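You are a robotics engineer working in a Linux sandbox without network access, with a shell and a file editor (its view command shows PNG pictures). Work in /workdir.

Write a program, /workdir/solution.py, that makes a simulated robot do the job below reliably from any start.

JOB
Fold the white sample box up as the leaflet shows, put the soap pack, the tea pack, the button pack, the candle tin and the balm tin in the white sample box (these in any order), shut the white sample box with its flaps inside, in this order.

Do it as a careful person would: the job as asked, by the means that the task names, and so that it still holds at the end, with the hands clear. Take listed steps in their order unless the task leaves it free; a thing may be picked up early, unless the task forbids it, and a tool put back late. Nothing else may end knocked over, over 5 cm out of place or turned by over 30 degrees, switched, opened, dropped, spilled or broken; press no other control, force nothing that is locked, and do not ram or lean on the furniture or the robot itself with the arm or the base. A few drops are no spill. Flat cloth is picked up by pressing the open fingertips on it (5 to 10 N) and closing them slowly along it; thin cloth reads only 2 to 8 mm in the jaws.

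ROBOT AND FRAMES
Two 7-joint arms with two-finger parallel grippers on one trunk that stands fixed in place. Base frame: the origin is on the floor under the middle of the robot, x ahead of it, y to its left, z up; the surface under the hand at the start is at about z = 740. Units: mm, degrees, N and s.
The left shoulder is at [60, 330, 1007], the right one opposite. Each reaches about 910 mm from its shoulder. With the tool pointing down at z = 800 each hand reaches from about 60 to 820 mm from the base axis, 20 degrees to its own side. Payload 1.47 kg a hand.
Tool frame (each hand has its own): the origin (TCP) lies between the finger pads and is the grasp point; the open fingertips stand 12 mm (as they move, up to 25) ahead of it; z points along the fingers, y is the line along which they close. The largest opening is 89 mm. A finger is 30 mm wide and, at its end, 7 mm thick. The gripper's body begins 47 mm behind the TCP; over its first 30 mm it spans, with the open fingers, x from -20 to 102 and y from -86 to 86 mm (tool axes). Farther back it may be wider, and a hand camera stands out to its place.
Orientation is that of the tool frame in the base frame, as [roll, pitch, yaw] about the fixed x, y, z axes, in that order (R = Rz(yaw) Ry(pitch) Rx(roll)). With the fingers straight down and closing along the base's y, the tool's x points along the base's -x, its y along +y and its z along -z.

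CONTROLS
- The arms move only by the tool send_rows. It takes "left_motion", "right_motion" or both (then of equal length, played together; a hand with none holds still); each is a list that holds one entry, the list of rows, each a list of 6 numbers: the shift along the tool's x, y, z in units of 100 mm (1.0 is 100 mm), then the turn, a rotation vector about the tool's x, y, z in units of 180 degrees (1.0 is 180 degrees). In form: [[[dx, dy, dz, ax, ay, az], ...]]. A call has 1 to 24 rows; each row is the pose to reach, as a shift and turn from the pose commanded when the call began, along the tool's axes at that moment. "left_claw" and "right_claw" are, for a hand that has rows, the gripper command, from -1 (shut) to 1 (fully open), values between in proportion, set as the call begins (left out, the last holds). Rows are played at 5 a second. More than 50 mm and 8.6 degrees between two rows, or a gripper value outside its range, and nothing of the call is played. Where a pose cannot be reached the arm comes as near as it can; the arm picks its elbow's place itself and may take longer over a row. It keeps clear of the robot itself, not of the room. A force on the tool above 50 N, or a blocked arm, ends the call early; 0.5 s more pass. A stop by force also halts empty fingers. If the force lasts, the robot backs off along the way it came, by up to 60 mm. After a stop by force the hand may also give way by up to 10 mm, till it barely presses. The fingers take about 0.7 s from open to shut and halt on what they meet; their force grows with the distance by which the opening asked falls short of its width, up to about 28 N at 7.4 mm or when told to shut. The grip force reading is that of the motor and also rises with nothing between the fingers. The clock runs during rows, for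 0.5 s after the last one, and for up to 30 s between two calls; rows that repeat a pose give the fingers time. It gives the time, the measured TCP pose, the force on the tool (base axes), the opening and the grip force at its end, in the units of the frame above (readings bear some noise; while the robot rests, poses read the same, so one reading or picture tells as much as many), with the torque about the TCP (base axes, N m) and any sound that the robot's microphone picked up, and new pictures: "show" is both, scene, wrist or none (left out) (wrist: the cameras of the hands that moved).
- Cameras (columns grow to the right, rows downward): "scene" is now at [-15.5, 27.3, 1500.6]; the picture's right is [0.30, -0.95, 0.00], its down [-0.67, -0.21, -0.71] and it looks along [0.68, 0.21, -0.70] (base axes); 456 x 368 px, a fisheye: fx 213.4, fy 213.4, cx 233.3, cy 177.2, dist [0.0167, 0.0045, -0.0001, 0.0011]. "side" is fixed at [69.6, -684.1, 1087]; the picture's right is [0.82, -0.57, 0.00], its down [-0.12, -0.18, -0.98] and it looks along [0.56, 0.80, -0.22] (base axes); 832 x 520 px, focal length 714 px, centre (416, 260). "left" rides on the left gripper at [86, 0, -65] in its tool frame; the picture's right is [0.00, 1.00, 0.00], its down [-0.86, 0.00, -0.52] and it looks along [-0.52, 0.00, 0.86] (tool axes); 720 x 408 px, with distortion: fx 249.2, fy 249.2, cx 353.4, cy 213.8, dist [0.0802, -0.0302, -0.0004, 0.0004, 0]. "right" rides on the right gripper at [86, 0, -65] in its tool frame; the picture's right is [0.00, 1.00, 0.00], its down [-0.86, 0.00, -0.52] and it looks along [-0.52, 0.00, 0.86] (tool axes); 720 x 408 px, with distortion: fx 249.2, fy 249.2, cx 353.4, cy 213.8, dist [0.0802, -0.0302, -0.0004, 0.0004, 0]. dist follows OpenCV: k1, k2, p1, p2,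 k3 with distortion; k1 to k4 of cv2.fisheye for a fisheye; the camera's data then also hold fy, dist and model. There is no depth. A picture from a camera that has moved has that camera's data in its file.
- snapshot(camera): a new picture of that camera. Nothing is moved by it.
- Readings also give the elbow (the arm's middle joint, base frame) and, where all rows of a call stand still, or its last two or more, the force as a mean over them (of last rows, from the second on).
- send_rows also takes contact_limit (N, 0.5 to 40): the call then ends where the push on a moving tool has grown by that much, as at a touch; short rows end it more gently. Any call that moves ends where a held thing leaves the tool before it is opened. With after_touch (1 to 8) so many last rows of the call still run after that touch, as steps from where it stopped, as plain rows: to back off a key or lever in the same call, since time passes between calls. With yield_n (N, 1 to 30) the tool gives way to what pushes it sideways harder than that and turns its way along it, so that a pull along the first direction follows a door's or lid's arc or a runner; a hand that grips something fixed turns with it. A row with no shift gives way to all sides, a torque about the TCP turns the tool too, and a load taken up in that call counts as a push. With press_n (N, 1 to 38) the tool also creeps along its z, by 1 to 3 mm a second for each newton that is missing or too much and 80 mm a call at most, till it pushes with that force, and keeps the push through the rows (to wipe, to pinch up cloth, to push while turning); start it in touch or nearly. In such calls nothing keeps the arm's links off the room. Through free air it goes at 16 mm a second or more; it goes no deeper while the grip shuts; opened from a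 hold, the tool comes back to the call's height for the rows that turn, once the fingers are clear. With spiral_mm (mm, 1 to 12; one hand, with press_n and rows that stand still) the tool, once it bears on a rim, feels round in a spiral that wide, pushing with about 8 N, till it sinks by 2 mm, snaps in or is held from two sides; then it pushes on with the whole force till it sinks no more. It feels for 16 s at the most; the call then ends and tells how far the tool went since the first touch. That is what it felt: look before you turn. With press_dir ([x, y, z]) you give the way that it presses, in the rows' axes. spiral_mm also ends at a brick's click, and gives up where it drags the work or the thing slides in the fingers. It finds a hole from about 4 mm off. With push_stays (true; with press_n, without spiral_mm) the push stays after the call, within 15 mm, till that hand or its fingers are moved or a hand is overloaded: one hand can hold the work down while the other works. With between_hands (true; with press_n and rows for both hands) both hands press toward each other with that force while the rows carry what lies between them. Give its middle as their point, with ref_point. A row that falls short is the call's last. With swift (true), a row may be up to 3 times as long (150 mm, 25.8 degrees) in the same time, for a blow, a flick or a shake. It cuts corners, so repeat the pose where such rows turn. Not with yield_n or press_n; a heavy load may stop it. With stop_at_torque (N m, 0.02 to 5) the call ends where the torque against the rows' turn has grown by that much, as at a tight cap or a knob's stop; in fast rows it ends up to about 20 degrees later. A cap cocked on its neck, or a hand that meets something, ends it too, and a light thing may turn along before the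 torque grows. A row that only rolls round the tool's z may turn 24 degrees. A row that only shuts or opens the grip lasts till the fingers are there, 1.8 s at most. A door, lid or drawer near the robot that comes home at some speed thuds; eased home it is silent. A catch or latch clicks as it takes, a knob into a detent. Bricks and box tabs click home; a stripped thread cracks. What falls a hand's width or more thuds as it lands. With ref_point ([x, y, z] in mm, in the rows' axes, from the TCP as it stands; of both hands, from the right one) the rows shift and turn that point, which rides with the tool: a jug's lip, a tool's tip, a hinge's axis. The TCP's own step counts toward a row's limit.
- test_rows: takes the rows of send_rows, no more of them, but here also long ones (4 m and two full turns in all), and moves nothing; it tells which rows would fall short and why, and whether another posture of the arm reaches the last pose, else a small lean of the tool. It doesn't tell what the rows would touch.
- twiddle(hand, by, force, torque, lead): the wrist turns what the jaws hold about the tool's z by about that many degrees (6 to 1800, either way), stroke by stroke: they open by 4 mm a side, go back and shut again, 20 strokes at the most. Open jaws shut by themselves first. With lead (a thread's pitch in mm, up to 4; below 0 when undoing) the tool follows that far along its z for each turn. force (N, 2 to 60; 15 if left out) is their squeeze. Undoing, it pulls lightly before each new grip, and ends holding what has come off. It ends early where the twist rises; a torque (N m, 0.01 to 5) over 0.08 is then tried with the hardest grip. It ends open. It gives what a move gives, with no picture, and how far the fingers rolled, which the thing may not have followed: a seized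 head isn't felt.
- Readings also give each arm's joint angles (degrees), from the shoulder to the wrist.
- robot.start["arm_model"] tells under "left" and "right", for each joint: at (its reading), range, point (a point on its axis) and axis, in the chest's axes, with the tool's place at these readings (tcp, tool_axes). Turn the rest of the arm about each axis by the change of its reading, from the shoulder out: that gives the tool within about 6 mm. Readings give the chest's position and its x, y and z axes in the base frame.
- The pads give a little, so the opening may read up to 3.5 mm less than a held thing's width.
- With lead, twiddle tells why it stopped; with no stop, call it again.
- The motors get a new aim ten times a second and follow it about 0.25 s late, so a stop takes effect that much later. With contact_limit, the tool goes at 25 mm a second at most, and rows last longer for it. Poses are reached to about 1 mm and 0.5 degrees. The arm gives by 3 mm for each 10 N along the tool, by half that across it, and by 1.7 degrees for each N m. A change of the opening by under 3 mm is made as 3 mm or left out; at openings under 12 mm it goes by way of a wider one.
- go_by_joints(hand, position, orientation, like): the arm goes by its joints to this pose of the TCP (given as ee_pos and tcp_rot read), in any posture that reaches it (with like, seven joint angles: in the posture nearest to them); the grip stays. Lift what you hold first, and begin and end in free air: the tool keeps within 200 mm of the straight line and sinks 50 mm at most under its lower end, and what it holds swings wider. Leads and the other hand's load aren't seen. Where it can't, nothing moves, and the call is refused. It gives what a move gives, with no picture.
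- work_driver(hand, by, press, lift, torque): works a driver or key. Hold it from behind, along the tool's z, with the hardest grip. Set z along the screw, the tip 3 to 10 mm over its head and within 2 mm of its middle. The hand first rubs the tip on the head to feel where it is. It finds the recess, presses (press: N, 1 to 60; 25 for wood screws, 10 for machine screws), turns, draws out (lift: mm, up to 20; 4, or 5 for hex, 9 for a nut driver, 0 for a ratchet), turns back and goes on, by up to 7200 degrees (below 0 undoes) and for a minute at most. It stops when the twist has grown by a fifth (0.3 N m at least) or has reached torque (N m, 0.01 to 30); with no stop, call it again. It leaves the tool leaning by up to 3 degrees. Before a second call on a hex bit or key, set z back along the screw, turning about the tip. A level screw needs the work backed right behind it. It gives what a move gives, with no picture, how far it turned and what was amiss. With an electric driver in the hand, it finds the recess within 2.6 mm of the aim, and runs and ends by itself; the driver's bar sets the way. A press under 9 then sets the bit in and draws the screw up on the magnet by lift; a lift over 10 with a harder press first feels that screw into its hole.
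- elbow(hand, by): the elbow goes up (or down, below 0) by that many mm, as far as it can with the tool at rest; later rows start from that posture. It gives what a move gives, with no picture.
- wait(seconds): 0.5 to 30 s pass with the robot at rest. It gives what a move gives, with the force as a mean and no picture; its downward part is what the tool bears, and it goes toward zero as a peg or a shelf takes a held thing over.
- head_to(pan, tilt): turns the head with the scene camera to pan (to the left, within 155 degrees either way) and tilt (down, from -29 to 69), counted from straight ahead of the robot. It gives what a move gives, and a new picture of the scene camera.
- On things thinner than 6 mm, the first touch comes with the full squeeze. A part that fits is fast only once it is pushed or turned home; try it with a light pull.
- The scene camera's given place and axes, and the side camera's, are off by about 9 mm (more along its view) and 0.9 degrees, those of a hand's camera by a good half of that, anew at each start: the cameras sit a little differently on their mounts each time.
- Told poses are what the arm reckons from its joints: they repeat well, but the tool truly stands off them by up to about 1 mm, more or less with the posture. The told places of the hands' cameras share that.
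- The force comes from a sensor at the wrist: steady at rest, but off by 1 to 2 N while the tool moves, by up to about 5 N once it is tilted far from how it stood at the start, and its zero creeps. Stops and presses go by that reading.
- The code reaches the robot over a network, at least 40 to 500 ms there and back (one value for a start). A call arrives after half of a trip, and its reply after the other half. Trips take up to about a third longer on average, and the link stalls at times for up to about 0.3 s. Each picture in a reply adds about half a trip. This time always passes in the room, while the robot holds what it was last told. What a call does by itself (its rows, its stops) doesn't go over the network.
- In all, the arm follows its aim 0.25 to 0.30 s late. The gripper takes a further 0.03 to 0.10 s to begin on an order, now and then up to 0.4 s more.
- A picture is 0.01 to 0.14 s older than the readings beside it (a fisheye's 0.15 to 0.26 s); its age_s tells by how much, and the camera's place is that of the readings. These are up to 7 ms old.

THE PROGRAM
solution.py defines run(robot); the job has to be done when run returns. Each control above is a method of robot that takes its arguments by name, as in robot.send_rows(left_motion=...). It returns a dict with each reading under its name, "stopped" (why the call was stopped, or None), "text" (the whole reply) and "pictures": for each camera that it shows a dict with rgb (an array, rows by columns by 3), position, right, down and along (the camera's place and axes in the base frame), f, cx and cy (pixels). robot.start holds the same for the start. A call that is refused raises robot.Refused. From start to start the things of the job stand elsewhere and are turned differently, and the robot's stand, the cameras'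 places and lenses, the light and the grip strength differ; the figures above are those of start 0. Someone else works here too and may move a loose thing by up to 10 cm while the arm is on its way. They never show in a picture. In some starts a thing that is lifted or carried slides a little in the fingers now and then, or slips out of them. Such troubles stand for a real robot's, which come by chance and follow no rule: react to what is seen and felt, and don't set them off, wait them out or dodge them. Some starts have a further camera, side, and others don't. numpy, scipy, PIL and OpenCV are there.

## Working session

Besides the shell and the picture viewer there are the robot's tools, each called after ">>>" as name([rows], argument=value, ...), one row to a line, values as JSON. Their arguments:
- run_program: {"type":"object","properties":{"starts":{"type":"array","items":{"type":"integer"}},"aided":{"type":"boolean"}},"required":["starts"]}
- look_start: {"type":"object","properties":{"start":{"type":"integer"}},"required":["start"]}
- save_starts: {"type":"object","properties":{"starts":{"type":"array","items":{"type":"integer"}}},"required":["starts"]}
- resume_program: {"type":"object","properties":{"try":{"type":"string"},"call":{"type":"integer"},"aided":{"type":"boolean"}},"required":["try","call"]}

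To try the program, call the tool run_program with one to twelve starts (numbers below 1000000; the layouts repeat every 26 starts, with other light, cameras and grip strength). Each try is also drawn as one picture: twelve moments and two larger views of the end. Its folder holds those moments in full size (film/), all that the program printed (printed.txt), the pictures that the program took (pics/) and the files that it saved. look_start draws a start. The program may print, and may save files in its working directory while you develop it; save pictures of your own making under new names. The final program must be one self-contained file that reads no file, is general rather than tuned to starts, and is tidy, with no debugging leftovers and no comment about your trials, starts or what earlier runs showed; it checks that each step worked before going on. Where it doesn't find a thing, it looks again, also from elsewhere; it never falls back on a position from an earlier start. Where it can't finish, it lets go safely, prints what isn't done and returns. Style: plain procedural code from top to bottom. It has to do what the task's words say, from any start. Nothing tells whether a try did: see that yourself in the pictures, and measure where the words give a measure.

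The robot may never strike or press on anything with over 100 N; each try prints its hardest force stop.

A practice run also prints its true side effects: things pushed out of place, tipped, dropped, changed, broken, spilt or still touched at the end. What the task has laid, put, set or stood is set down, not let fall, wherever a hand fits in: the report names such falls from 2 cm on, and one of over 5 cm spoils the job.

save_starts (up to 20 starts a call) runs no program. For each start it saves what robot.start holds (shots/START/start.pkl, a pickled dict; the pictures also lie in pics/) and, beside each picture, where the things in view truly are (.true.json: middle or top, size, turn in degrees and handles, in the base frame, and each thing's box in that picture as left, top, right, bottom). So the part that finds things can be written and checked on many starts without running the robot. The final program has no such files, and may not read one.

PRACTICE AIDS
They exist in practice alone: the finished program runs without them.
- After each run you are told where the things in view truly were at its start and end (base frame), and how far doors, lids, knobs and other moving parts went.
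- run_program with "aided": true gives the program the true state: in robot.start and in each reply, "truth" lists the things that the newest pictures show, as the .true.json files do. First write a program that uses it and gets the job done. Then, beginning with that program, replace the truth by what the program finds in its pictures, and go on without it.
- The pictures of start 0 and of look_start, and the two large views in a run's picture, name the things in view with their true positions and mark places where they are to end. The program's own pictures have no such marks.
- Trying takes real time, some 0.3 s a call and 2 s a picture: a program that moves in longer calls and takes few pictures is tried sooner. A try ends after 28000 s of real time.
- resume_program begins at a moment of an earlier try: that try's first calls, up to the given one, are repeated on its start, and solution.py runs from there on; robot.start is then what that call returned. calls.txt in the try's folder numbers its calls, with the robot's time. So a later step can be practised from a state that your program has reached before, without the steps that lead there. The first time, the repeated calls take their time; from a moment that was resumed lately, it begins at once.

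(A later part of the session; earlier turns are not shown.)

>>> run_program(starts=[98,99,91,76,97,80,85,102], aided=true)

```text
start 98: the program ran to its end; ended at 1012 s after 529 calls; force stops 0; side effects: none; picture: runs/110_start98/film.png
truly, at the start (base frame, mm): white sample box middle [644.0, 177.0, 741.0], turned 21.0 degrees; soap pack middle [541.0, -59.0, 749.0], turned -9.0 degrees; white sample box inside top [643.0, 178.0, 743.0], turned 21.0 degrees; tea pack middle [739.0, -214.0, 749.0], turned 103.0 degrees; button pack middle [777.0, -21.0, 748.0], turned 60.0 degrees; candle tin middle [733.0, -104.0, 749.0], turned 44.0 degrees; balm tin middle [639.0, -105.0, 749.0], turned -160.0 degrees; white sample box left side middle [538.0, 136.0, 741.0], turned to -0.0 degrees (shut 90.0, open 0.0); white sample box left back ear middle [501.0, 232.0, 741.0], turned to 0.0 degrees (shut 90.0, open 0.0); white sample box left front ear middle [575.0, 40.0, 741.0], turned to -0.0 degrees (shut 90.0, open 0.0); white sample box left lid wing middle [475.0, 331.0, 741.0], turned to 0.0 degrees (shut 90.0, open 0.0); white sample box back wall middle [607.0, 273.0, 741.0], turned to -0.0 degrees (shut 90.0, open 0.0); white sample box front wall middle [681.0, 80.0, 741.0], turned to -0.0 degrees (shut 90.0, open 0.0); white sample box lid middle [571.0, 365.0, 741.0], turned to 0.0 degrees (shut 90.0, open 0.0); white sample box wall top middle [692.0, 53.0, 741.0], turned to -0.0 degrees (shut 90.0, open 0.0); white sample box inner wall middle [702.0, 25.0, 741.0], turned to -0.0 degrees (shut 90.0, open 0.0)
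truly, at the end (base frame, mm): white sample box middle [466.0, -135.0, 741.0], turned 0.0 degrees; soap pack middle [412.0, -159.0, 752.0], turned -90.0 degrees; white sample box inside top [466.0, -133.0, 743.0], turned 0.0 degrees; tea pack middle [520.0, -156.0, 752.0], turned 90.0 degrees; button pack middle [463.0, -156.0, 751.0], turned 0.0 degrees; candle tin middle [432.0, -98.0, 752.0], turned 13.0 degrees; balm tin middle [501.0, -95.0, 752.0], turned 169.0 degrees; white sample box wall top middle [466.0, -208.0, 795.0], turned to 89.9 degrees (shut 90.0, open 0.0); white sample box right front ear middle [524.0, -208.0, 768.0], turned to 89.6 degrees (shut 90.0, open 0.0); white sample box front wall middle [466.0, -211.0, 768.0], turned to 89.5 degrees (shut 90.0, open 0.0); white sample box inner wall middle [466.0, -204.0, 768.0], turned to 89.3 degrees (shut 90.0, open 0.0); white sample box lid flap middle [466.0, -201.0, 766.0], turned to 87.0 degrees (shut 90.0, open 0.0); white sample box left front ear middle [409.0, -208.0, 768.0], turned to 89.6 degrees (shut 90.0, open 0.0); white sample box lid middle [466.0, -129.0, 791.0], turned to 93.1 degrees (shut 90.0, open 0.0); white sample box right lid wing middle [548.0, -131.0, 771.0], turned to 89.0 degrees (shut 90.0, open 0.0); white sample box right side middle [553.0, -134.0, 768.0], turned to 89.6 degrees (shut 90.0, open 0.0)
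truly, parts that move: white sample box left side turns from 90 (shut) to 0 (open) degrees: -0 at the start, -0 to 147.5 on the way, 89.6 at the end; white sample box left back ear turns from 90 (shut) to 0 (open) degrees: 0 at the start, -30.6 to 153.4 on the way, 89.6 at the end; white sample box left front ear turns from 90 (shut) to 0 (open) degrees: -0 at the start, -30.7 to 151.9 on the way, 89.6 at the end; white sample box left lid wing turns from 90 (shut) to 0 (open) degrees: 0 at the start, 0 to 146 on the way, 88.1 at the end; white sample box back wall turns from 90 (shut) to 0 (open) degrees: -0 at the start, -0.2 to 90.5 on the way, 89.5 at the end; white sample box front wall turns from 90 (shut) to 0 (open) degrees: -0 at the start, -0 to 89.9 on the way, 89.5 at the end; white sample box lid turns from 90 (shut) to 0 (open) degrees: 0 at the start, -0.4 to 93.1 on the way, 93.1 at the end; white sample box wall top turns from 90 (shut) to 0 (open) degrees: -0 at the start, -0 to 97.3 on the way, 89.9 at the end
The box is folded, packed and shut. @529

start 99: the program ran to its end; ended at 1086 s after 522 calls; force stops 0; side effects: none; picture: runs/110_start99/film.png
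truly, at the start (base frame, mm): white sample box middle [454.0, 133.0, 741.0], turned 20.0 degrees; soap pack middle [844.0, -119.0, 749.0], turned -5.0 degrees; white sample box inside top [453.0, 135.0, 743.0], turned 20.0 degrees; tea pack middle [633.0, -15.0, 749.0], turned -52.0 degrees; button pack middle [807.0, 49.0, 748.0], turned 71.0 degrees; candle tin middle [589.0, -104.0, 749.0], turned 157.0 degrees; balm tin middle [720.0, 42.0, 749.0], turned -170.0 degrees; white sample box right back ear middle [524.0, 269.0, 741.0], turned to 0.0 degrees (shut 90.0, open 0.0); white sample box right side middle [560.0, 173.0, 741.0], turned to -0.0 degrees (shut 90.0, open 0.0); white sample box back wall middle [418.0, 230.0, 741.0], turned to -0.0 degrees (shut 90.0, open 0.0); white sample box right lid wing middle [479.0, 361.0, 741.0], turned to 0.0 degrees (shut 90.0, open 0.0); white sample box right front ear middle [596.0, 76.0, 741.0], turned to -0.0 degrees (shut 90.0, open 0.0); white sample box lid middle [384.0, 322.0, 741.0], turned to 0.0 degrees (shut 90.0, open 0.0); white sample box front wall middle [490.0, 37.0, 741.0], turned to -0.0 degrees (shut 90.0, open 0.0); white sample box inner wall middle [510.0, -19.0, 741.0], turned to -0.0 degrees (shut 90.0, open 0.0); white sample box wall top middle [500.0, 9.0, 741.0], turned to -0.0 degrees (shut 90.0, open 0.0)
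truly, at the end (base frame, mm): white sample box middle [466.0, -141.0, 741.0], turned -1.0 degrees; soap pack middle [410.0, -163.0, 752.0], turned -92.0 degrees; white sample box inside top [466.0, -139.0, 743.0], turned -1.0 degrees; tea pack middle [519.0, -166.0, 752.0], turned -92.0 degrees; button pack middle [459.0, -166.0, 751.0], turned -1.0 degrees; candle tin middle [432.0, -104.0, 752.0], turned 121.0 degrees; balm tin middle [498.0, -105.0, 752.0], turned 151.0 degrees; white sample box wall top middle [465.0, -214.0, 795.0], turned to 89.8 degrees (shut 90.0, open 0.0); white sample box right front ear middle [522.0, -215.0, 768.0], turned to 89.6 degrees (shut 90.0, open 0.0); white sample box front wall middle [465.0, -218.0, 768.0], turned to 89.5 degrees (shut 90.0, open 0.0); white sample box inner wall middle [465.0, -211.0, 768.0], turned to 89.4 degrees (shut 90.0, open 0.0); white sample box lid flap middle [465.0, -206.0, 768.0], turned to 85.6 degrees (shut 90.0, open 0.0); white sample box lid middle [466.0, -134.0, 792.0], turned to 94.1 degrees (shut 90.0, open 0.0); white sample box left front ear middle [408.0, -213.0, 767.0], turned to 89.6 degrees (shut 90.0, open 0.0); white sample box right lid wing middle [548.0, -138.0, 772.0], turned to 89.9 degrees (shut 90.0, open 0.0); white sample box right side middle [553.0, -142.0, 768.0], turned to 89.7 degrees (shut 90.0, open 0.0)
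truly, parts that move: white sample box right back ear turns from 90 (shut) to 0 (open) degrees: 0 at the start, -25.1 to 152.7 on the way, 89.5 at the end; white sample box right side turns from 90 (shut) to 0 (open) degrees: -0 at the start, -0 to 145.3 on the way, 89.7 at the end; white sample box back wall turns from 90 (shut) to 0 (open) degrees: -0 at the start, -0.5 to 90.5 on the way, 87.7 at the end; white sample box right lid wing turns from 90 (shut) to 0 (open) degrees: 0 at the start, 0 to 151 on the way, 89.9 at the end; white sample box right front ear turns from 90 (shut) to 0 (open) degrees: -0 at the start, -25.1 to 149.6 on the way, 89.6 at the end; white sample box lid turns from 90 (shut) to 0 (open) degrees: 0 at the start, -0.4 to 94.1 on the way, 94.1 at the end; white sample box front wall turns from 90 (shut) to 0 (open) degrees: -0 at the start, -0 to 90.5 on the way, 89.5 at the end; white sample box inner wall turns from 90 (shut) to 0 (open) degrees: -0 at the start, -0 to 108.9 on the way, 89.4 at the end
STOP @249 stopped in row 2 (right hand): the held thing left the tool; the commanded pose is now the measured one @249
The box is folded, packed and shut. @522

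start 91: the program ran to its end; ended at 1090 s after 532 calls; force stops 0; side effects: none; picture: runs/110_start91/film.png
truly, at the start (base frame, mm): white sample box middle [572.0, 226.0, 741.0], turned 23.0 degrees; soap pack middle [571.0, -132.0, 749.0], turned -89.0 degrees; white sample box inside top [572.0, 228.0, 743.0], turned 23.0 degrees; tea pack middle [385.0, -4.0, 749.0], turned 68.0 degrees; button pack middle [723.0, -194.0, 748.0], turned 101.0 degrees; candle tin middle [442.0, -200.0, 749.0], turned 79.0 degrees; balm tin middle [685.0, -106.0, 749.0], turned -69.0 degrees; white sample box left side middle [468.0, 182.0, 741.0], turned to -0.0 degrees (shut 90.0, open 0.0); white sample box left back ear middle [428.0, 277.0, 741.0], turned to 0.0 degrees (shut 90.0, open 0.0); white sample box left front ear middle [508.0, 88.0, 741.0], turned to -0.0 degrees (shut 90.0, open 0.0); white sample box back wall middle [532.0, 321.0, 741.0], turned to -0.0 degrees (shut 90.0, open 0.0); white sample box left lid wing middle [399.0, 375.0, 741.0], turned to 0.0 degrees (shut 90.0, open 0.0); white sample box front wall middle [613.0, 131.0, 741.0], turned to -0.0 degrees (shut 90.0, open 0.0); white sample box wall top middle [624.0, 103.0, 741.0], turned to -0.0 degrees (shut 90.0, open 0.0); white sample box lid middle [494.0, 411.0, 741.0], turned to 0.0 degrees (shut 90.0, open 0.0); white sample box inner wall middle [636.0, 76.0, 741.0], turned to -0.0 degrees (shut 90.0, open 0.0)
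truly, at the end (base frame, mm): white sample box middle [470.0, -137.0, 741.0], turned 0.0 degrees; soap pack middle [414.0, -160.0, 752.0], turned -90.0 degrees; white sample box inside top [470.0, -135.0, 743.0], turned 0.0 degrees; tea pack middle [522.0, -160.0, 752.0], turned -90.0 degrees; button pack middle [466.0, -160.0, 751.0], turned 180.0 degrees; candle tin middle [434.0, -101.0, 752.0], turned 52.0 degrees; balm tin middle [501.0, -100.0, 752.0], turned -98.0 degrees; white sample box wall top middle [471.0, -211.0, 794.0], turned to 91.9 degrees (shut 90.0, open 0.0); white sample box right front ear middle [528.0, -210.0, 768.0], turned to 89.6 degrees (shut 90.0, open 0.0); white sample box front wall middle [471.0, -214.0, 768.0], turned to 89.5 degrees (shut 90.0, open 0.0); white sample box inner wall middle [471.0, -207.0, 768.0], turned to 87.3 degrees (shut 90.0, open 0.0); white sample box lid flap middle [471.0, -203.0, 766.0], turned to 87.0 degrees (shut 90.0, open 0.0); white sample box left front ear middle [413.0, -211.0, 768.0], turned to 89.6 degrees (shut 90.0, open 0.0); white sample box lid middle [470.0, -132.0, 791.0], turned to 93.1 degrees (shut 90.0, open 0.0); white sample box right lid wing middle [552.0, -133.0, 771.0], turned to 89.6 degrees (shut 90.0, open 0.0); white sample box right side middle [557.0, -136.0, 768.0], turned to 89.6 degrees (shut 90.0, open 0.0)
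truly, parts that move: white sample box left side turns from 90 (shut) to 0 (open) degrees: -0 at the start, -0 to 148.5 on the way, 89.6 at the end; white sample box left back ear turns from 90 (shut) to 0 (open) degrees: 0 at the start, -35.2 to 155.1 on the way, 89.6 at the end; white sample box left front ear turns from 90 (shut) to 0 (open) degrees: -0 at the start, -35.2 to 151.7 on the way, 89.6 at the end; white sample box back wall turns from 90 (shut) to 0 (open) degrees: -0 at the start, -0.2 to 90.5 on the way, 89.6 at the end; white sample box left lid wing turns from 90 (shut) to 0 (open) degrees: 0 at the start, 0 to 149.9 on the way, 89.2 at the end; white sample box front wall turns from 90 (shut) to 0 (open) degrees: -0 at the start, -0 to 89.9 on the way, 89.5 at the end; white sample box wall top turns from 90 (shut) to 0 (open) degrees: -0 at the start, -0 to 97.3 on the way, 91.9 at the end; white sample box lid turns from 90 (shut) to 0 (open) degrees: 0 at the start, -0.3 to 93.1 on the way, 93.1 at the end
STOP @254 stopped in row 3 (right hand): the held thing left the tool; the commanded pose is now the measured one @254
The box is folded, packed and shut. @532

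start 76: the program ran to its end; ended at 1149 s after 575 calls; force stops 0; side effects: none; picture: runs/110_start76/film.png
truly, at the start (base frame, mm): white sample box middle [506.0, 137.0, 741.0], turned 87.0 degrees; soap pack middle [679.0, -45.0, 749.0], turned 53.0 degrees; white sample box inside top [504.0, 138.0, 743.0], turned 87.0 degrees; tea pack middle [696.0, -135.0, 749.0], turned 176.0 degrees; button pack middle [558.0, -48.0, 748.0], turned 172.0 degrees; candle tin middle [718.0, -206.0, 749.0], turned 18.0 degrees; balm tin middle [768.0, 165.0, 749.0], turned -88.0 degrees; white sample box right back ear middle [410.0, 256.0, 741.0], turned to 0.0 degrees (shut 90.0, open 0.0); white sample box back wall middle [403.0, 143.0, 741.0], turned to -0.0 degrees (shut 90.0, open 0.0); white sample box right side middle [512.0, 250.0, 741.0], turned to -0.0 degrees (shut 90.0, open 0.0); white sample box right lid wing middle [307.0, 251.0, 741.0], turned to 0.0 degrees (shut 90.0, open 0.0); white sample box lid middle [305.0, 149.0, 741.0], turned to -0.0 degrees (shut 90.0, open 0.0); cap rail middle [694.0, -705.0, 749.0], turned -179.0 degrees; white sample box left back ear middle [397.0, 30.0, 741.0], turned to 0.0 degrees (shut 90.0, open 0.0); cap rail middle [694.0, -767.0, 749.0], turned -180.0 degrees; white sample box left lid wing middle [296.0, 47.0, 741.0], turned to 0.0 degrees (shut 90.0, open 0.0)
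truly, at the end (base frame, mm): white sample box middle [469.0, -135.0, 741.0], turned 1.0 degrees; soap pack middle [414.0, -156.0, 752.0], turned -89.0 degrees; white sample box inside top [469.0, -134.0, 743.0], turned 1.0 degrees; tea pack middle [523.0, -157.0, 752.0], turned 91.0 degrees; button pack middle [467.0, -157.0, 751.0], turned -179.0 degrees; candle tin middle [436.0, -99.0, 752.0], turned 2.0 degrees; balm tin middle [502.0, -96.0, 752.0], turned -113.0 degrees; white sample box wall top middle [470.0, -209.0, 795.0], turned to 89.6 degrees (shut 90.0, open 0.0); white sample box right front ear middle [527.0, -208.0, 768.0], turned to 89.6 degrees (shut 90.0, open 0.0); white sample box front wall middle [470.0, -212.0, 768.0], turned to 89.5 degrees (shut 90.0, open 0.0); white sample box inner wall middle [470.0, -205.0, 768.0], turned to 89.7 degrees (shut 90.0, open 0.0); white sample box lid flap middle [470.0, -201.0, 767.0], turned to 87.5 degrees (shut 90.0, open 0.0); white sample box left front ear middle [412.0, -209.0, 768.0], turned to 89.6 degrees (shut 90.0, open 0.0); white sample box lid middle [469.0, -130.0, 792.0], turned to 92.6 degrees (shut 90.0, open 0.0); white sample box right lid wing middle [551.0, -131.0, 772.0], turned to 89.2 degrees (shut 90.0, open 0.0); white sample box right side middle [555.0, -134.0, 768.0], turned to 89.5 degrees (shut 90.0, open 0.0)
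truly, parts that move: white sample box right back ear turns from 90 (shut) to 0 (open) degrees: 0 at the start, -27.9 to 151.9 on the way, 89.6 at the end; white sample box back wall turns from 90 (shut) to 0 (open) degrees: -0 at the start, -0.2 to 90.5 on the way, 89.4 at the end; white sample box right side turns from 90 (shut) to 0 (open) degrees: -0 at the start, -0 to 146.9 on the way, 89.5 at the end; white sample box right lid wing turns from 90 (shut) to 0 (open) degrees: 0 at the start, 0 to 150 on the way, 89.2 at the end; white sample box lid turns from 90 (shut) to 0 (open) degrees: -0 at the start, -0.4 to 92.6 on the way, 92.6 at the end; white sample box left back ear turns from 90 (shut) to 0 (open) degrees: 0 at the start, -27.9 to 150.9 on the way, 89.6 at the end; white sample box left lid wing turns from 90 (shut) to 0 (open) degrees: 0 at the start, 0 to 148.8 on the way, 88.5 at the end; white sample box right front ear turns from 90 (shut) to 0 (open) degrees: -0 at the start, -27.9 to 151 on the way, 89.6 at the end
Trouble: the right hand cannot get where it has to @84
The box is folded, packed and shut. @575

start 97: the program ran to its end; ended at 1155 s after 549 calls; force stops 0; side effects: none; picture: runs/110_start97/film.png
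truly, at the start (base frame, mm): white sample box middle [512.0, 206.0, 741.0], turned 79.0 degrees; soap pack middle [614.0, -21.0, 749.0], turned 106.0 degrees; white sample box inside top [510.0, 206.0, 743.0], turned 79.0 degrees; tea pack middle [721.0, -146.0, 749.0], turned -15.0 degrees; button pack middle [856.0, -34.0, 748.0], turned -15.0 degrees; candle tin middle [710.0, 9.0, 749.0], turned -138.0 degrees; balm tin middle [511.0, -23.0, 749.0], turned -115.0 degrees; white sample box back wall middle [410.0, 226.0, 741.0], turned to -0.0 degrees (shut 90.0, open 0.0); white sample box right back ear middle [433.0, 337.0, 741.0], turned to 0.0 degrees (shut 90.0, open 0.0); white sample box lid middle [314.0, 245.0, 741.0], turned to -0.0 degrees (shut 90.0, open 0.0); white sample box right side middle [534.0, 317.0, 741.0], turned to -0.0 degrees (shut 90.0, open 0.0); white sample box left back ear middle [389.0, 115.0, 741.0], turned to 0.0 degrees (shut 90.0, open 0.0); white sample box right lid wing middle [331.0, 346.0, 741.0], turned to 0.0 degrees (shut 90.0, open 0.0); white sample box left side middle [490.0, 95.0, 741.0], turned to -0.0 degrees (shut 90.0, open 0.0); white sample box left lid wing middle [291.0, 146.0, 741.0], turned to 0.0 degrees (shut 90.0, open 0.0); white sample box front wall middle [613.0, 186.0, 741.0], turned to -0.0 degrees (shut 90.0, open 0.0)
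truly, at the end (base frame, mm): white sample box middle [460.0, -131.0, 741.0], turned 0.0 degrees; soap pack middle [406.0, -155.0, 752.0], turned 90.0 degrees; white sample box inside top [460.0, -129.0, 743.0], turned 0.0 degrees; tea pack middle [515.0, -153.0, 752.0], turned -90.0 degrees; button pack middle [457.0, -154.0, 751.0], turned 0.0 degrees; candle tin middle [428.0, -95.0, 752.0], turned -171.0 degrees; balm tin middle [491.0, -94.0, 752.0], turned -153.0 degrees; white sample box wall top middle [460.0, -204.0, 795.0], turned to 89.2 degrees (shut 90.0, open 0.0); white sample box right front ear middle [518.0, -204.0, 768.0], turned to 89.6 degrees (shut 90.0, open 0.0); white sample box front wall middle [460.0, -208.0, 768.0], turned to 89.5 degrees (shut 90.0, open 0.0); white sample box inner wall middle [460.0, -200.0, 768.0], turned to 90.0 degrees (shut 90.0, open 0.0); white sample box lid flap middle [460.0, -197.0, 767.0], turned to 87.8 degrees (shut 90.0, open 0.0); white sample box lid middle [460.0, -126.0, 792.0], turned to 92.4 degrees (shut 90.0, open 0.0); white sample box left front ear middle [403.0, -204.0, 768.0], turned to 89.6 degrees (shut 90.0, open 0.0); white sample box right lid wing middle [543.0, -128.0, 771.0], turned to 88.7 degrees (shut 90.0, open 0.0); white sample box right side middle [547.0, -130.0, 768.0], turned to 89.5 degrees (shut 90.0, open 0.0)
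truly, parts that move: white sample box back wall turns from 90 (shut) to 0 (open) degrees: -0 at the start, -0.3 to 90.5 on the way, 89.9 at the end; white sample box right back ear turns from 90 (shut) to 0 (open) degrees: 0 at the start, -27.9 to 151.7 on the way, 89.6 at the end; white sample box lid turns from 90 (shut) to 0 (open) degrees: -0 at the start, -0.3 to 92.4 on the way, 92.4 at the end; white sample box right side turns from 90 (shut) to 0 (open) degrees: -0 at the start, -0 to 146.8 on the way, 89.5 at the end; white sample box left back ear turns from 90 (shut) to 0 (open) degrees: 0 at the start, -27.9 to 151.8 on the way, 89.6 at the end; white sample box right lid wing turns from 90 (shut) to 0 (open) degrees: 0 at the start, 0 to 149.1 on the way, 88.7 at the end; white sample box left side turns from 90 (shut) to 0 (open) degrees: -0 at the start, -0 to 146.5 on the way, 89.5 at the end; white sample box left lid wing turns from 90 (shut) to 0 (open) degrees: 0 at the start, 0 to 147.8 on the way, 88 at the end
STOP @289 stopped in row 3 (right hand): the held thing left the tool; the commanded pose is now the measured one @289
The box is folded, packed and shut. @549

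start 80: the program ran to its end; ended at 1149 s after 545 calls; force stops 0; side effects: none; picture: runs/110_start80/film.png
truly, at the start (base frame, mm): white sample box middle [526.0, 308.0, 741.0], turned 76.0 degrees; soap pack middle [533.0, 99.0, 749.0], turned 114.0 degrees; white sample box inside top [524.0, 308.0, 743.0], turned 76.0 degrees; tea pack middle [625.0, -1.0, 749.0], turned -108.0 degrees; button pack middle [730.0, 57.0, 748.0], turned 46.0 degrees; candle tin middle [731.0, -41.0, 749.0], turned 116.0 degrees; balm tin middle [840.0, -19.0, 749.0], turned 24.0 degrees; white sample box left back ear middle [400.0, 222.0, 741.0], turned to 0.0 degrees (shut 90.0, open 0.0); white sample box left lid wing middle [303.0, 257.0, 741.0], turned to 0.0 degrees (shut 90.0, open 0.0); white sample box back wall middle [425.0, 332.0, 741.0], turned to -0.0 degrees (shut 90.0, open 0.0); white sample box lid middle [330.0, 355.0, 741.0], turned to -0.0 degrees (shut 90.0, open 0.0); white sample box left side middle [499.0, 198.0, 741.0], turned to -0.0 degrees (shut 90.0, open 0.0); white sample box lid flap middle [239.0, 377.0, 741.0], turned to -0.0 degrees (shut 90.0, open 0.0); white sample box right lid wing middle [351.0, 455.0, 741.0], turned to 0.0 degrees (shut 90.0, open 0.0); white sample box right back ear middle [453.0, 442.0, 741.0], turned to 0.0 degrees (shut 90.0, open 0.0); white sample box left front ear middle [599.0, 174.0, 741.0], turned to -0.0 degrees (shut 90.0, open 0.0)
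truly, at the end (base frame, mm): white sample box middle [464.0, -141.0, 741.0], turned 0.0 degrees; soap pack middle [407.0, -163.0, 752.0], turned 90.0 degrees; white sample box inside top [464.0, -139.0, 743.0], turned 0.0 degrees; tea pack middle [516.0, -161.0, 752.0], turned 90.0 degrees; button pack middle [460.0, -163.0, 751.0], turned 0.0 degrees; candle tin middle [433.0, -104.0, 752.0], turned 82.0 degrees; balm tin middle [496.0, -103.0, 752.0], turned -2.0 degrees; white sample box wall top middle [464.0, -214.0, 795.0], turned to 89.4 degrees (shut 90.0, open 0.0); white sample box right front ear middle [521.0, -214.0, 768.0], turned to 89.6 degrees (shut 90.0, open 0.0); white sample box front wall middle [464.0, -217.0, 768.0], turned to 89.5 degrees (shut 90.0, open 0.0); white sample box inner wall middle [464.0, -210.0, 768.0], turned to 89.8 degrees (shut 90.0, open 0.0); white sample box lid flap middle [464.0, -207.0, 767.0], turned to 87.5 degrees (shut 90.0, open 0.0); white sample box lid middle [464.0, -135.0, 792.0], turned to 92.6 degrees (shut 90.0, open 0.0); white sample box left front ear middle [406.0, -214.0, 768.0], turned to 89.6 degrees (shut 90.0, open 0.0); white sample box right lid wing middle [546.0, -138.0, 771.0], turned to 90.5 degrees (shut 90.0, open 0.0); white sample box right side middle [551.0, -141.0, 768.0], turned to 89.5 degrees (shut 90.0, open 0.0)
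truly, parts that move: white sample box left back ear turns from 90 (shut) to 0 (open) degrees: 0 at the start, -30.4 to 154.9 on the way, 89.6 at the end; white sample box left lid wing turns from 90 (shut) to 0 (open) degrees: 0 at the start, 0 to 147.5 on the way, 88 at the end; white sample box back wall turns from 90 (shut) to 0 (open) degrees: -0 at the start, -0.2 to 90.5 on the way, 89.8 at the end; white sample box lid turns from 90 (shut) to 0 (open) degrees: -0 at the start, -0.3 to 92.6 on the way, 92.6 at the end; white sample box left side turns from 90 (shut) to 0 (open) degrees: -0 at the start, -0 to 147.4 on the way, 89.5 at the end; white sample box lid flap turns from 90 (shut) to 0 (open) degrees: -0 at the start, -0.1 to 129.6 on the way, 87.5 at the end; white sample box right lid wing turns from 90 (shut) to 0 (open) degrees: 0 at the start, 0 to 151.9 on the way, 90.5 at the end; white sample box right back ear turns from 90 (shut) to 0 (open) degrees: 0 at the start, -27.9 to 152.1 on the way, 89.6 at the end
The box is folded, packed and shut. @545

start 85: the program ran to its end; ended at 1017 s after 516 calls; force stops 0; side effects: none; picture: runs/110_start85/film.png
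truly, at the start (base frame, mm): white sample box middle [595.0, 222.0, 741.0], turned 11.0 degrees; soap pack middle [522.0, -216.0, 749.0], turned -23.0 degrees; white sample box inside top [595.0, 224.0, 743.0], turned 11.0 degrees; tea pack middle [744.0, -138.0, 749.0], turned 117.0 degrees; button pack middle [601.0, -28.0, 748.0], turned -116.0 degrees; candle tin middle [718.0, -13.0, 749.0], turned -86.0 degrees; balm tin middle [634.0, -199.0, 749.0], turned -6.0 degrees; white sample box left side middle [484.0, 200.0, 741.0], turned to -0.0 degrees (shut 90.0, open 0.0); white sample box left front ear middle [504.0, 99.0, 741.0], turned to -0.0 degrees (shut 90.0, open 0.0); white sample box left back ear middle [465.0, 301.0, 741.0], turned to 0.0 degrees (shut 90.0, open 0.0); white sample box front wall middle [615.0, 121.0, 741.0], turned to -0.0 degrees (shut 90.0, open 0.0); white sample box wall top middle [621.0, 91.0, 741.0], turned to -0.0 degrees (shut 90.0, open 0.0); white sample box back wall middle [575.0, 323.0, 741.0], turned to -0.0 degrees (shut 90.0, open 0.0); white sample box inner wall middle [627.0, 62.0, 741.0], turned to -0.0 degrees (shut 90.0, open 0.0); white sample box left lid wing middle [455.0, 403.0, 741.0], turned to 0.0 degrees (shut 90.0, open 0.0); white sample box lid middle [556.0, 419.0, 741.0], turned to 0.0 degrees (shut 90.0, open 0.0)
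truly, at the end (base frame, mm): white sample box middle [469.0, -136.0, 741.0], turned 1.0 degrees; soap pack middle [414.0, -159.0, 752.0], turned -89.0 degrees; white sample box inside top [469.0, -134.0, 743.0], turned 1.0 degrees; tea pack middle [522.0, -157.0, 752.0], turned 91.0 degrees; button pack middle [464.0, -159.0, 751.0], turned -179.0 degrees; candle tin middle [435.0, -99.0, 752.0], turned -123.0 degrees; balm tin middle [500.0, -96.0, 752.0], turned -29.0 degrees; white sample box wall top middle [470.0, -209.0, 795.0], turned to 90.2 degrees (shut 90.0, open 0.0); white sample box right front ear middle [528.0, -208.0, 768.0], turned to 89.6 degrees (shut 90.0, open 0.0); white sample box front wall middle [470.0, -212.0, 768.0], turned to 89.5 degrees (shut 90.0, open 0.0); white sample box lid flap middle [470.0, -201.0, 771.0], turned to 87.0 degrees (shut 90.0, open 0.0); white sample box inner wall middle [470.0, -205.0, 768.0], turned to 89.1 degrees (shut 90.0, open 0.0); white sample box left front ear middle [413.0, -210.0, 768.0], turned to 89.6 degrees (shut 90.0, open 0.0); white sample box lid middle [468.0, -128.0, 794.0], turned to 92.8 degrees (shut 90.0, open 0.0); white sample box right lid wing middle [551.0, -130.0, 774.0], turned to 89.0 degrees (shut 90.0, open 0.0); white sample box right side middle [555.0, -134.0, 768.0], turned to 89.5 degrees (shut 90.0, open 0.0)
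truly, parts that move: white sample box left side turns from 90 (shut) to 0 (open) degrees: -0 at the start, -0 to 148.1 on the way, 89.5 at the end; white sample box left front ear turns from 90 (shut) to 0 (open) degrees: -0 at the start, -33.5 to 151.3 on the way, 89.6 at the end; white sample box left back ear turns from 90 (shut) to 0 (open) degrees: 0 at the start, -33.5 to 153 on the way, 89.5 at the end; white sample box front wall turns from 90 (shut) to 0 (open) degrees: -0 at the start, -0 to 90 on the way, 89.5 at the end; white sample box wall top turns from 90 (shut) to 0 (open) degrees: -0 at the start, -0 to 97.2 on the way, 90.2 at the end; white sample box back wall turns from 90 (shut) to 0 (open) degrees: -0 at the start, -0.2 to 90.5 on the way, 87.6 at the end; white sample box inner wall turns from 90 (shut) to 0 (open) degrees: -0 at the start, -0 to 109.6 on the way, 89.1 at the end; white sample box left lid wing turns from 90 (shut) to 0 (open) degrees: 0 at the start, -0.1 to 149.6 on the way, 89 at the end
The box is folded, packed and shut. @516

start 102: the program ran to its end; ended at 1048 s after 559 calls; force stops 0; side effects: none; picture: runs/110_start102/film.png
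truly, at the start (base frame, mm): white sample box middle [506.0, 137.0, 741.0], turned 87.0 degrees; soap pack middle [679.0, -45.0, 749.0], turned 53.0 degrees; white sample box inside top [504.0, 138.0, 743.0], turned 87.0 degrees; tea pack middle [696.0, -135.0, 749.0], turned 176.0 degrees; button pack middle [558.0, -48.0, 748.0], turned 172.0 degrees; candle tin middle [718.0, -206.0, 749.0], turned 18.0 degrees; balm tin middle [768.0, 165.0, 749.0], turned -88.0 degrees; white sample box back wall middle [403.0, 143.0, 741.0], turned to -0.0 degrees (shut 90.0, open 0.0); white sample box right back ear middle [410.0, 256.0, 741.0], turned to 0.0 degrees (shut 90.0, open 0.0); white sample box right side middle [512.0, 250.0, 741.0], turned to -0.0 degrees (shut 90.0, open 0.0); white sample box lid middle [305.0, 149.0, 741.0], turned to -0.0 degrees (shut 90.0, open 0.0); white sample box left back ear middle [397.0, 30.0, 741.0], turned to 0.0 degrees (shut 90.0, open 0.0); white sample box right lid wing middle [307.0, 251.0, 741.0], turned to 0.0 degrees (shut 90.0, open 0.0); white sample box left side middle [500.0, 24.0, 741.0], turned to -0.0 degrees (shut 90.0, open 0.0); white sample box left lid wing middle [296.0, 47.0, 741.0], turned to 0.0 degrees (shut 90.0, open 0.0); white sample box front wall middle [609.0, 132.0, 741.0], turned to -0.0 degrees (shut 90.0, open 0.0)
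truly, at the end (base frame, mm): white sample box middle [468.0, -135.0, 741.0], turned 0.0 degrees; soap pack middle [413.0, -157.0, 752.0], turned -90.0 degrees; white sample box inside top [468.0, -133.0, 743.0], turned 0.0 degrees; tea pack middle [522.0, -156.0, 752.0], turned 91.0 degrees; button pack middle [466.0, -158.0, 751.0], turned -179.0 degrees; candle tin middle [434.0, -97.0, 752.0], turned -7.0 degrees; balm tin middle [498.0, -96.0, 752.0], turned -124.0 degrees; white sample box wall top middle [469.0, -208.0, 795.0], turned to 89.7 degrees (shut 90.0, open 0.0); white sample box right front ear middle [526.0, -208.0, 768.0], turned to 89.6 degrees (shut 90.0, open 0.0); white sample box front wall middle [469.0, -212.0, 768.0], turned to 89.5 degrees (shut 90.0, open 0.0); white sample box lid flap middle [469.0, -201.0, 771.0], turned to 89.3 degrees (shut 90.0, open 0.0); white sample box inner wall middle [469.0, -204.0, 768.0], turned to 89.5 degrees (shut 90.0, open 0.0); white sample box lid middle [468.0, -130.0, 794.0], turned to 90.9 degrees (shut 90.0, open 0.0); white sample box left front ear middle [411.0, -209.0, 768.0], turned to 89.6 degrees (shut 90.0, open 0.0); white sample box right lid wing middle [550.0, -132.0, 773.0], turned to 89.4 degrees (shut 90.0, open 0.0); white sample box right side middle [555.0, -134.0, 768.0], turned to 89.3 degrees (shut 90.0, open 0.0)
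truly, parts that move: white sample box back wall turns from 90 (shut) to 0 (open) degrees: -0 at the start, -0.2 to 90.5 on the way, 89.8 at the end; white sample box right back ear turns from 90 (shut) to 0 (open) degrees: 0 at the start, -27.9 to 152 on the way, 89.6 at the end; white sample box right side turns from 90 (shut) to 0 (open) degrees: -0 at the start, -0 to 146.8 on the way, 89.3 at the end; white sample box lid turns from 90 (shut) to 0 (open) degrees: -0 at the start, -0.4 to 90.9 on the way, 90.9 at the end; white sample box left back ear turns from 90 (shut) to 0 (open) degrees: 0 at the start, -27 to 151.5 on the way, 89.6 at the end; white sample box right lid wing turns from 90 (shut) to 0 (open) degrees: 0 at the start, 0 to 150.3 on the way, 89.4 at the end; white sample box left side turns from 90 (shut) to 0 (open) degrees: -0 at the start, -0 to 145.9 on the way, 89.3 at the end; white sample box left lid wing turns from 90 (shut) to 0 (open) degrees: 0 at the start, 0 to 146.9 on the way, 88 at the end
STOP @281 stopped in row 3 (right hand): the held thing left the tool; the commanded pose is now the measured one @281
The box is folded, packed and shut. @559
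```

```bash
cd /workdir/runs; for s in 98 99 91 76 97 80 85 102; do echo "== $s"; grep -E "^  (arch|edge|plough|bent|up|down|drawn back)|^back|Trouble|^seen" 110_start$s/log.txt | cut -c1-170; done
```

```text
== 98
  arch r [   0.6 -189.6   38.6] F[-0. -8.  3.] l [ 0.9 32.6  8. ] F[-4.  2. 29.] FW=8 WT=14 IW=13
  edge r [   0.4 -163.    50. ] F[ 0. -2.  2.] l [ 1.  32.8  8. ] F[-3.  2. 29.] FW=3 WT=52 IW=15
  plough r [  -0.2 -156.3   43.2] F[0. 0. 1.] l [ 1.1 32.7  8. ] F[-3.  2. 29.] FW=13 WT=43 IW=10
  up r [  0.3 -91.2  88.3] F[-0. -0.  1.] l [ 1.1 32.7  8. ] F[-3.  1. 29.] FW=61 WT=45
  bent r [ -0.1 -47.   57.8] F[-0.  1.  6.] l [ 1.2 32.7  8.1] F[-3.  1. 29.] FW=79 WT=88 IW=12
back 16
  upright l [  0.3  76.8 166.7] F[ 0.  1. -0.] r [ -0.2 -21.3   7.6] F[ 0.  2. 10.] LID=9
back 42
  down l [ 0.5 17.5 54. ] F[-0.  0.  3.] LID=92 LW=88 FL=88
  drawn back l [-0.1 21.9 54.4] F[-1. -1.  2.] 
== 99
  arch r [  -0.2 -190.5   39.1] F[-1. -7.  2.] l [-0.1 31.8  8. ] F[-3.  0. 29.] FW=10 WT=11 IW=11
  edge r [  -0.6 -163.9   49.1] F[-0. -3.  1.] l [ 0.3 32.2  8. ] F[-3.  1. 29.] FW=7 WT=46 IW=16
  plough r [  -0.3 -157.2   42.3] F[ 1. -1. -1.] l [ 0.3 32.2  8. ] F[-3.  0. 29.] FW=14 WT=38 IW=11
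  up r [ -0.2 -91.1  88.4] F[ 0. -1.  1.] l [ 0.3 32.2  8. ] F[-3.  1. 29.] FW=64 WT=39
  bent r [ -0.1 -47.1  60.3] F[-2. -2.  9.] l [ 0.4 32.3  8. ] F[-2.  1. 28.] RF=92 FW=90 WT=73
back 16
  upright l [  0.7  78.2 167.7] F[-1.  2. -1.] r [  1.3 -22.1   8.5] F[-0.  1.  9.] LID=9
back 36
  down l [ 1.2 16.9 56. ] F[-2.  4.  5.] LID=92 FL=88
  drawn back l [ 1.3 20.1 56.1] F[-0. -0.  4.] BW=89 LID=94 FL=86
== 91
  arch r [   0.1 -190.9   38.8] F[ 1. -7.  2.] l [ 0.3 32.6  7.7] F[-3.  0. 29.] FW=10 WT=11 IW=10
  edge r [   0.7 -164.    49.3] F[ 0. -3.  3.] l [ 0.4 32.9  7.7] F[-3.  0. 29.] FW=1 WT=52 IW=16
  plough r [   0.4 -157.2   42. ] F[ 1. -2. -2.] l [ 0.4 32.9  7.7] F[-3.  0. 29.] FW=12 WT=43 IW=10
  up r [  0.2 -90.1  88. ] F[-1. -2.  1.] l [ 0.5 33.   7.7] F[-3.  0. 29.] FW=60 WT=46
  bent r [  0.3 -47.2  57.6] F[-1. -1.  5.] l [ 0.5 33.   7.7] F[-3.  0. 29.] FW=78 WT=88 IW=13
back 16
  upright l [  0.6  77.7 167.1] F[ 0.  1. -0.] r [ -0.4 -23.    7.4] F[-0. -1. 11.] LID=9
back 36
  down l [ 0.3 16.2 54.1] F[-0.  1.  3.] IW=87 LID=92 FL=88
  drawn back l [-0.2 20.4 54.4] F[ 0. -1.  3.] LB=90
== 76
Trouble: the right hand cannot get where it has to
  arch r [   0.1 -192.5   37.5] F[ 1. -8.  2.] l [ 0.2 31.9  7.2] F[-2. -0. 29.] FW=10 WT=11 IW=11
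  edge r [   0.9 -165.6   51.6] F[-2. -6.  8.] l [ 0.3 32.3  7.2] F[-2. -0. 29.] FW=-0 WT=54 IW=16
  plough r [   0.4 -157.7   42.3] F[-1. -2. -1.] l [ 0.3 32.3  7.2] F[-2.  0. 30.] FW=13 WT=44 IW=10
  up r [  0.8 -91.8  87.9] F[-0. -2.  1.] l [ 0.3 32.4  7.3] F[-2.  0. 29.] FW=61
  bent r [  0.9 -47.9  57.8] F[-1. -1.  6.] l [ 0.3 32.4  7.3] F[-2. -0. 29.] FW=80 WT=86 IW=13
back 16
  upright l [  0.7  77.2 167.9] F[0. 1. 0.] r [  0.8 -21.7   7.4] F[-0.  0.  9.] LID=9
back 36
  down l [ 0.6 16.5 54.9] F[-0.  0.  3.] LID=91 FL=89
  drawn back l [ 0.2 21.3 54.2] F[ 1. -1.  3.] LID=93 FL=88
== 97
  arch r [  -0.9 -191.6   37.2] F[-1. -7.  1.] l [ 0.4 32.7  7.5] F[-4. -0. 29.] FW=9 WT=12 IW=11
  edge r [  -0.1 -165.    48.3] F[-1. -4.  1.] l [ 0.6 33.1  7.5] F[-4. -0. 29.] WT=46 IW=15
  plough r [  -0.2 -157.6   42.5] F[-2. -1. -1.] l [ 0.6 33.1  7.5] F[-4. -0. 29.] FW=15 WT=40 IW=10
  up r [ -0.1 -91.6  88.4] F[ 0. -1.  0.] l [ 0.7 33.2  7.5] F[-4. -1. 29.] FW=64
  bent r [  0.3 -47.6  59. ] F[-3. -2.  8.] l [ 0.7 33.2  7.5] F[-3. -0. 28.] LS=88 RF=90 FW=90 WT=73 IW=12
back 16
  upright l [ -0.5  77.8 167.9] F[-2.  1.  1.] r [ -0.  -21.4   7.5] F[-1.  0. 10.] LID=9
back 42
  down l [ 0.2 16.1 54.3] F[-0. -0.  3.] LID=92 FL=89
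  drawn back l [ 0.  21.2 53.9] F[-0. -1.  2.] 
== 80
  arch r [   0.6 -192.1   37.7] F[ 1. -7.  1.] l [-0.  32.   7.1] F[-3. -2. 27.] FW=10 WT=11 IW=10
  edge r [   0.4 -164.    49.1] F[ 0. -3.  1.] l [ 0.2 32.4  7.1] F[-3. -1. 28.] FW=7 WT=48 IW=15
  plough r [   0.5 -157.5   42.5] F[ 1. -1. -1.] l [ 0.2 32.4  7.1] F[-3. -1. 28.] FW=14 WT=42 IW=10
  up r [  0.6 -91.8  88.4] F[ 1. -2.  0.] l [ 0.3 32.5  7.1] F[-3. -1. 28.] FW=63
  bent r [  1.  -46.1  59.6] F[-1. -0.  6.] l [ 0.3 32.5  7.1] F[-3. -1. 28.] RF=89 FW=87 WT=77
back 16
  upright l [ -0.9  76.8 168.3] F[-1. -1.  0.] r [  0.3 -21.3   7.5] F[-1.  0. 10.] IW=90 LID=9
back 36
  down l [ 0.2 16.5 54.5] F[-1. -0.  4.] LID=92 FL=89
  drawn back l [ 0.2 20.1 54.3] F[-1. -2.  3.] LB=90
== 85
  arch r [  -0.6 -191.5   38.3] F[-0. -7.  2.] l [ 0.4 31.8  8.1] F[-3. -2. 30.] FW=10 WT=11 IW=10
  edge r [  -0.1 -163.7   50. ] F[-0. -4.  2.] l [ 0.5 32.2  8.1] F[-3. -1. 30.] FW=4 WT=51 IW=15
  plough r [  -1.  -157.1   43.2] F[-1. -2. -1.] l [ 0.5 32.2  8.1] F[-3. -1. 30.] FW=13 WT=43 IW=10
  up r [ -0.2 -90.7  88.6] F[ 0. -2.  0.] l [ 0.6 32.3  8.1] F[-3. -1. 30.] FW=62 WT=45
  bent r [ -0.3 -46.7  59.2] F[-1. -1.  6.] l [ 0.6 32.3  8.1] F[-3. -1. 30.] FW=81 WT=84 IW=12
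back 16
  upright l [  1.   77.5 166.9] F[-1.  1.  1.] r [  0.7 -22.1   7.9] F[-1.  1. 10.] LID=9
back 36
  down l [-0.1 16.8 54. ] F[-1. -0.  3.] LID=92 FL=88
  drawn back l [-0. 21. 54.] F[-1. -2.  3.] 
== 102
  arch r [   0.1 -190.8   37.6] F[ 0. -7.  1.] l [ 0.7 32.1  7.9] F[-3. -1. 28.] FW=9 WT=12 IW=11
  edge r [   0.9 -164.3   51.9] F[-0. -5.  7.] l [ 0.8 32.4  7.9] F[-3. -0. 28.] FW=-0 WT=53 IW=16
  plough r [   0.4 -157.4   42. ] F[ 1. -0. -2.] l [ 0.9 32.4  7.9] F[-3. -0. 28.] FW=12 WT=44 IW=10
  up r [  0.2 -91.1  87.9] F[-1. -1.  1.] l [ 0.9 32.4  7.9] F[-3. -0. 27.] FW=61 WT=46
  bent r [  0.3 -46.1  58.1] F[-2.  0.  6.] l [ 1.  32.5  7.9] F[-3. -1. 27.] FW=80 WT=86 IW=13
back 16
  upright l [  0.2  77.4 167.4] F[-1.  0. -1.] r [  0.5 -20.8   7.9] F[-0.  2.  9.] LID=9
back 42
  down l [ 0.4 16.7 54.1] F[-0. -0.  3.] LID=90 FL=90
  drawn back l [-0.2 20.6 53.9] F[ 0. -2.  3.] 
```

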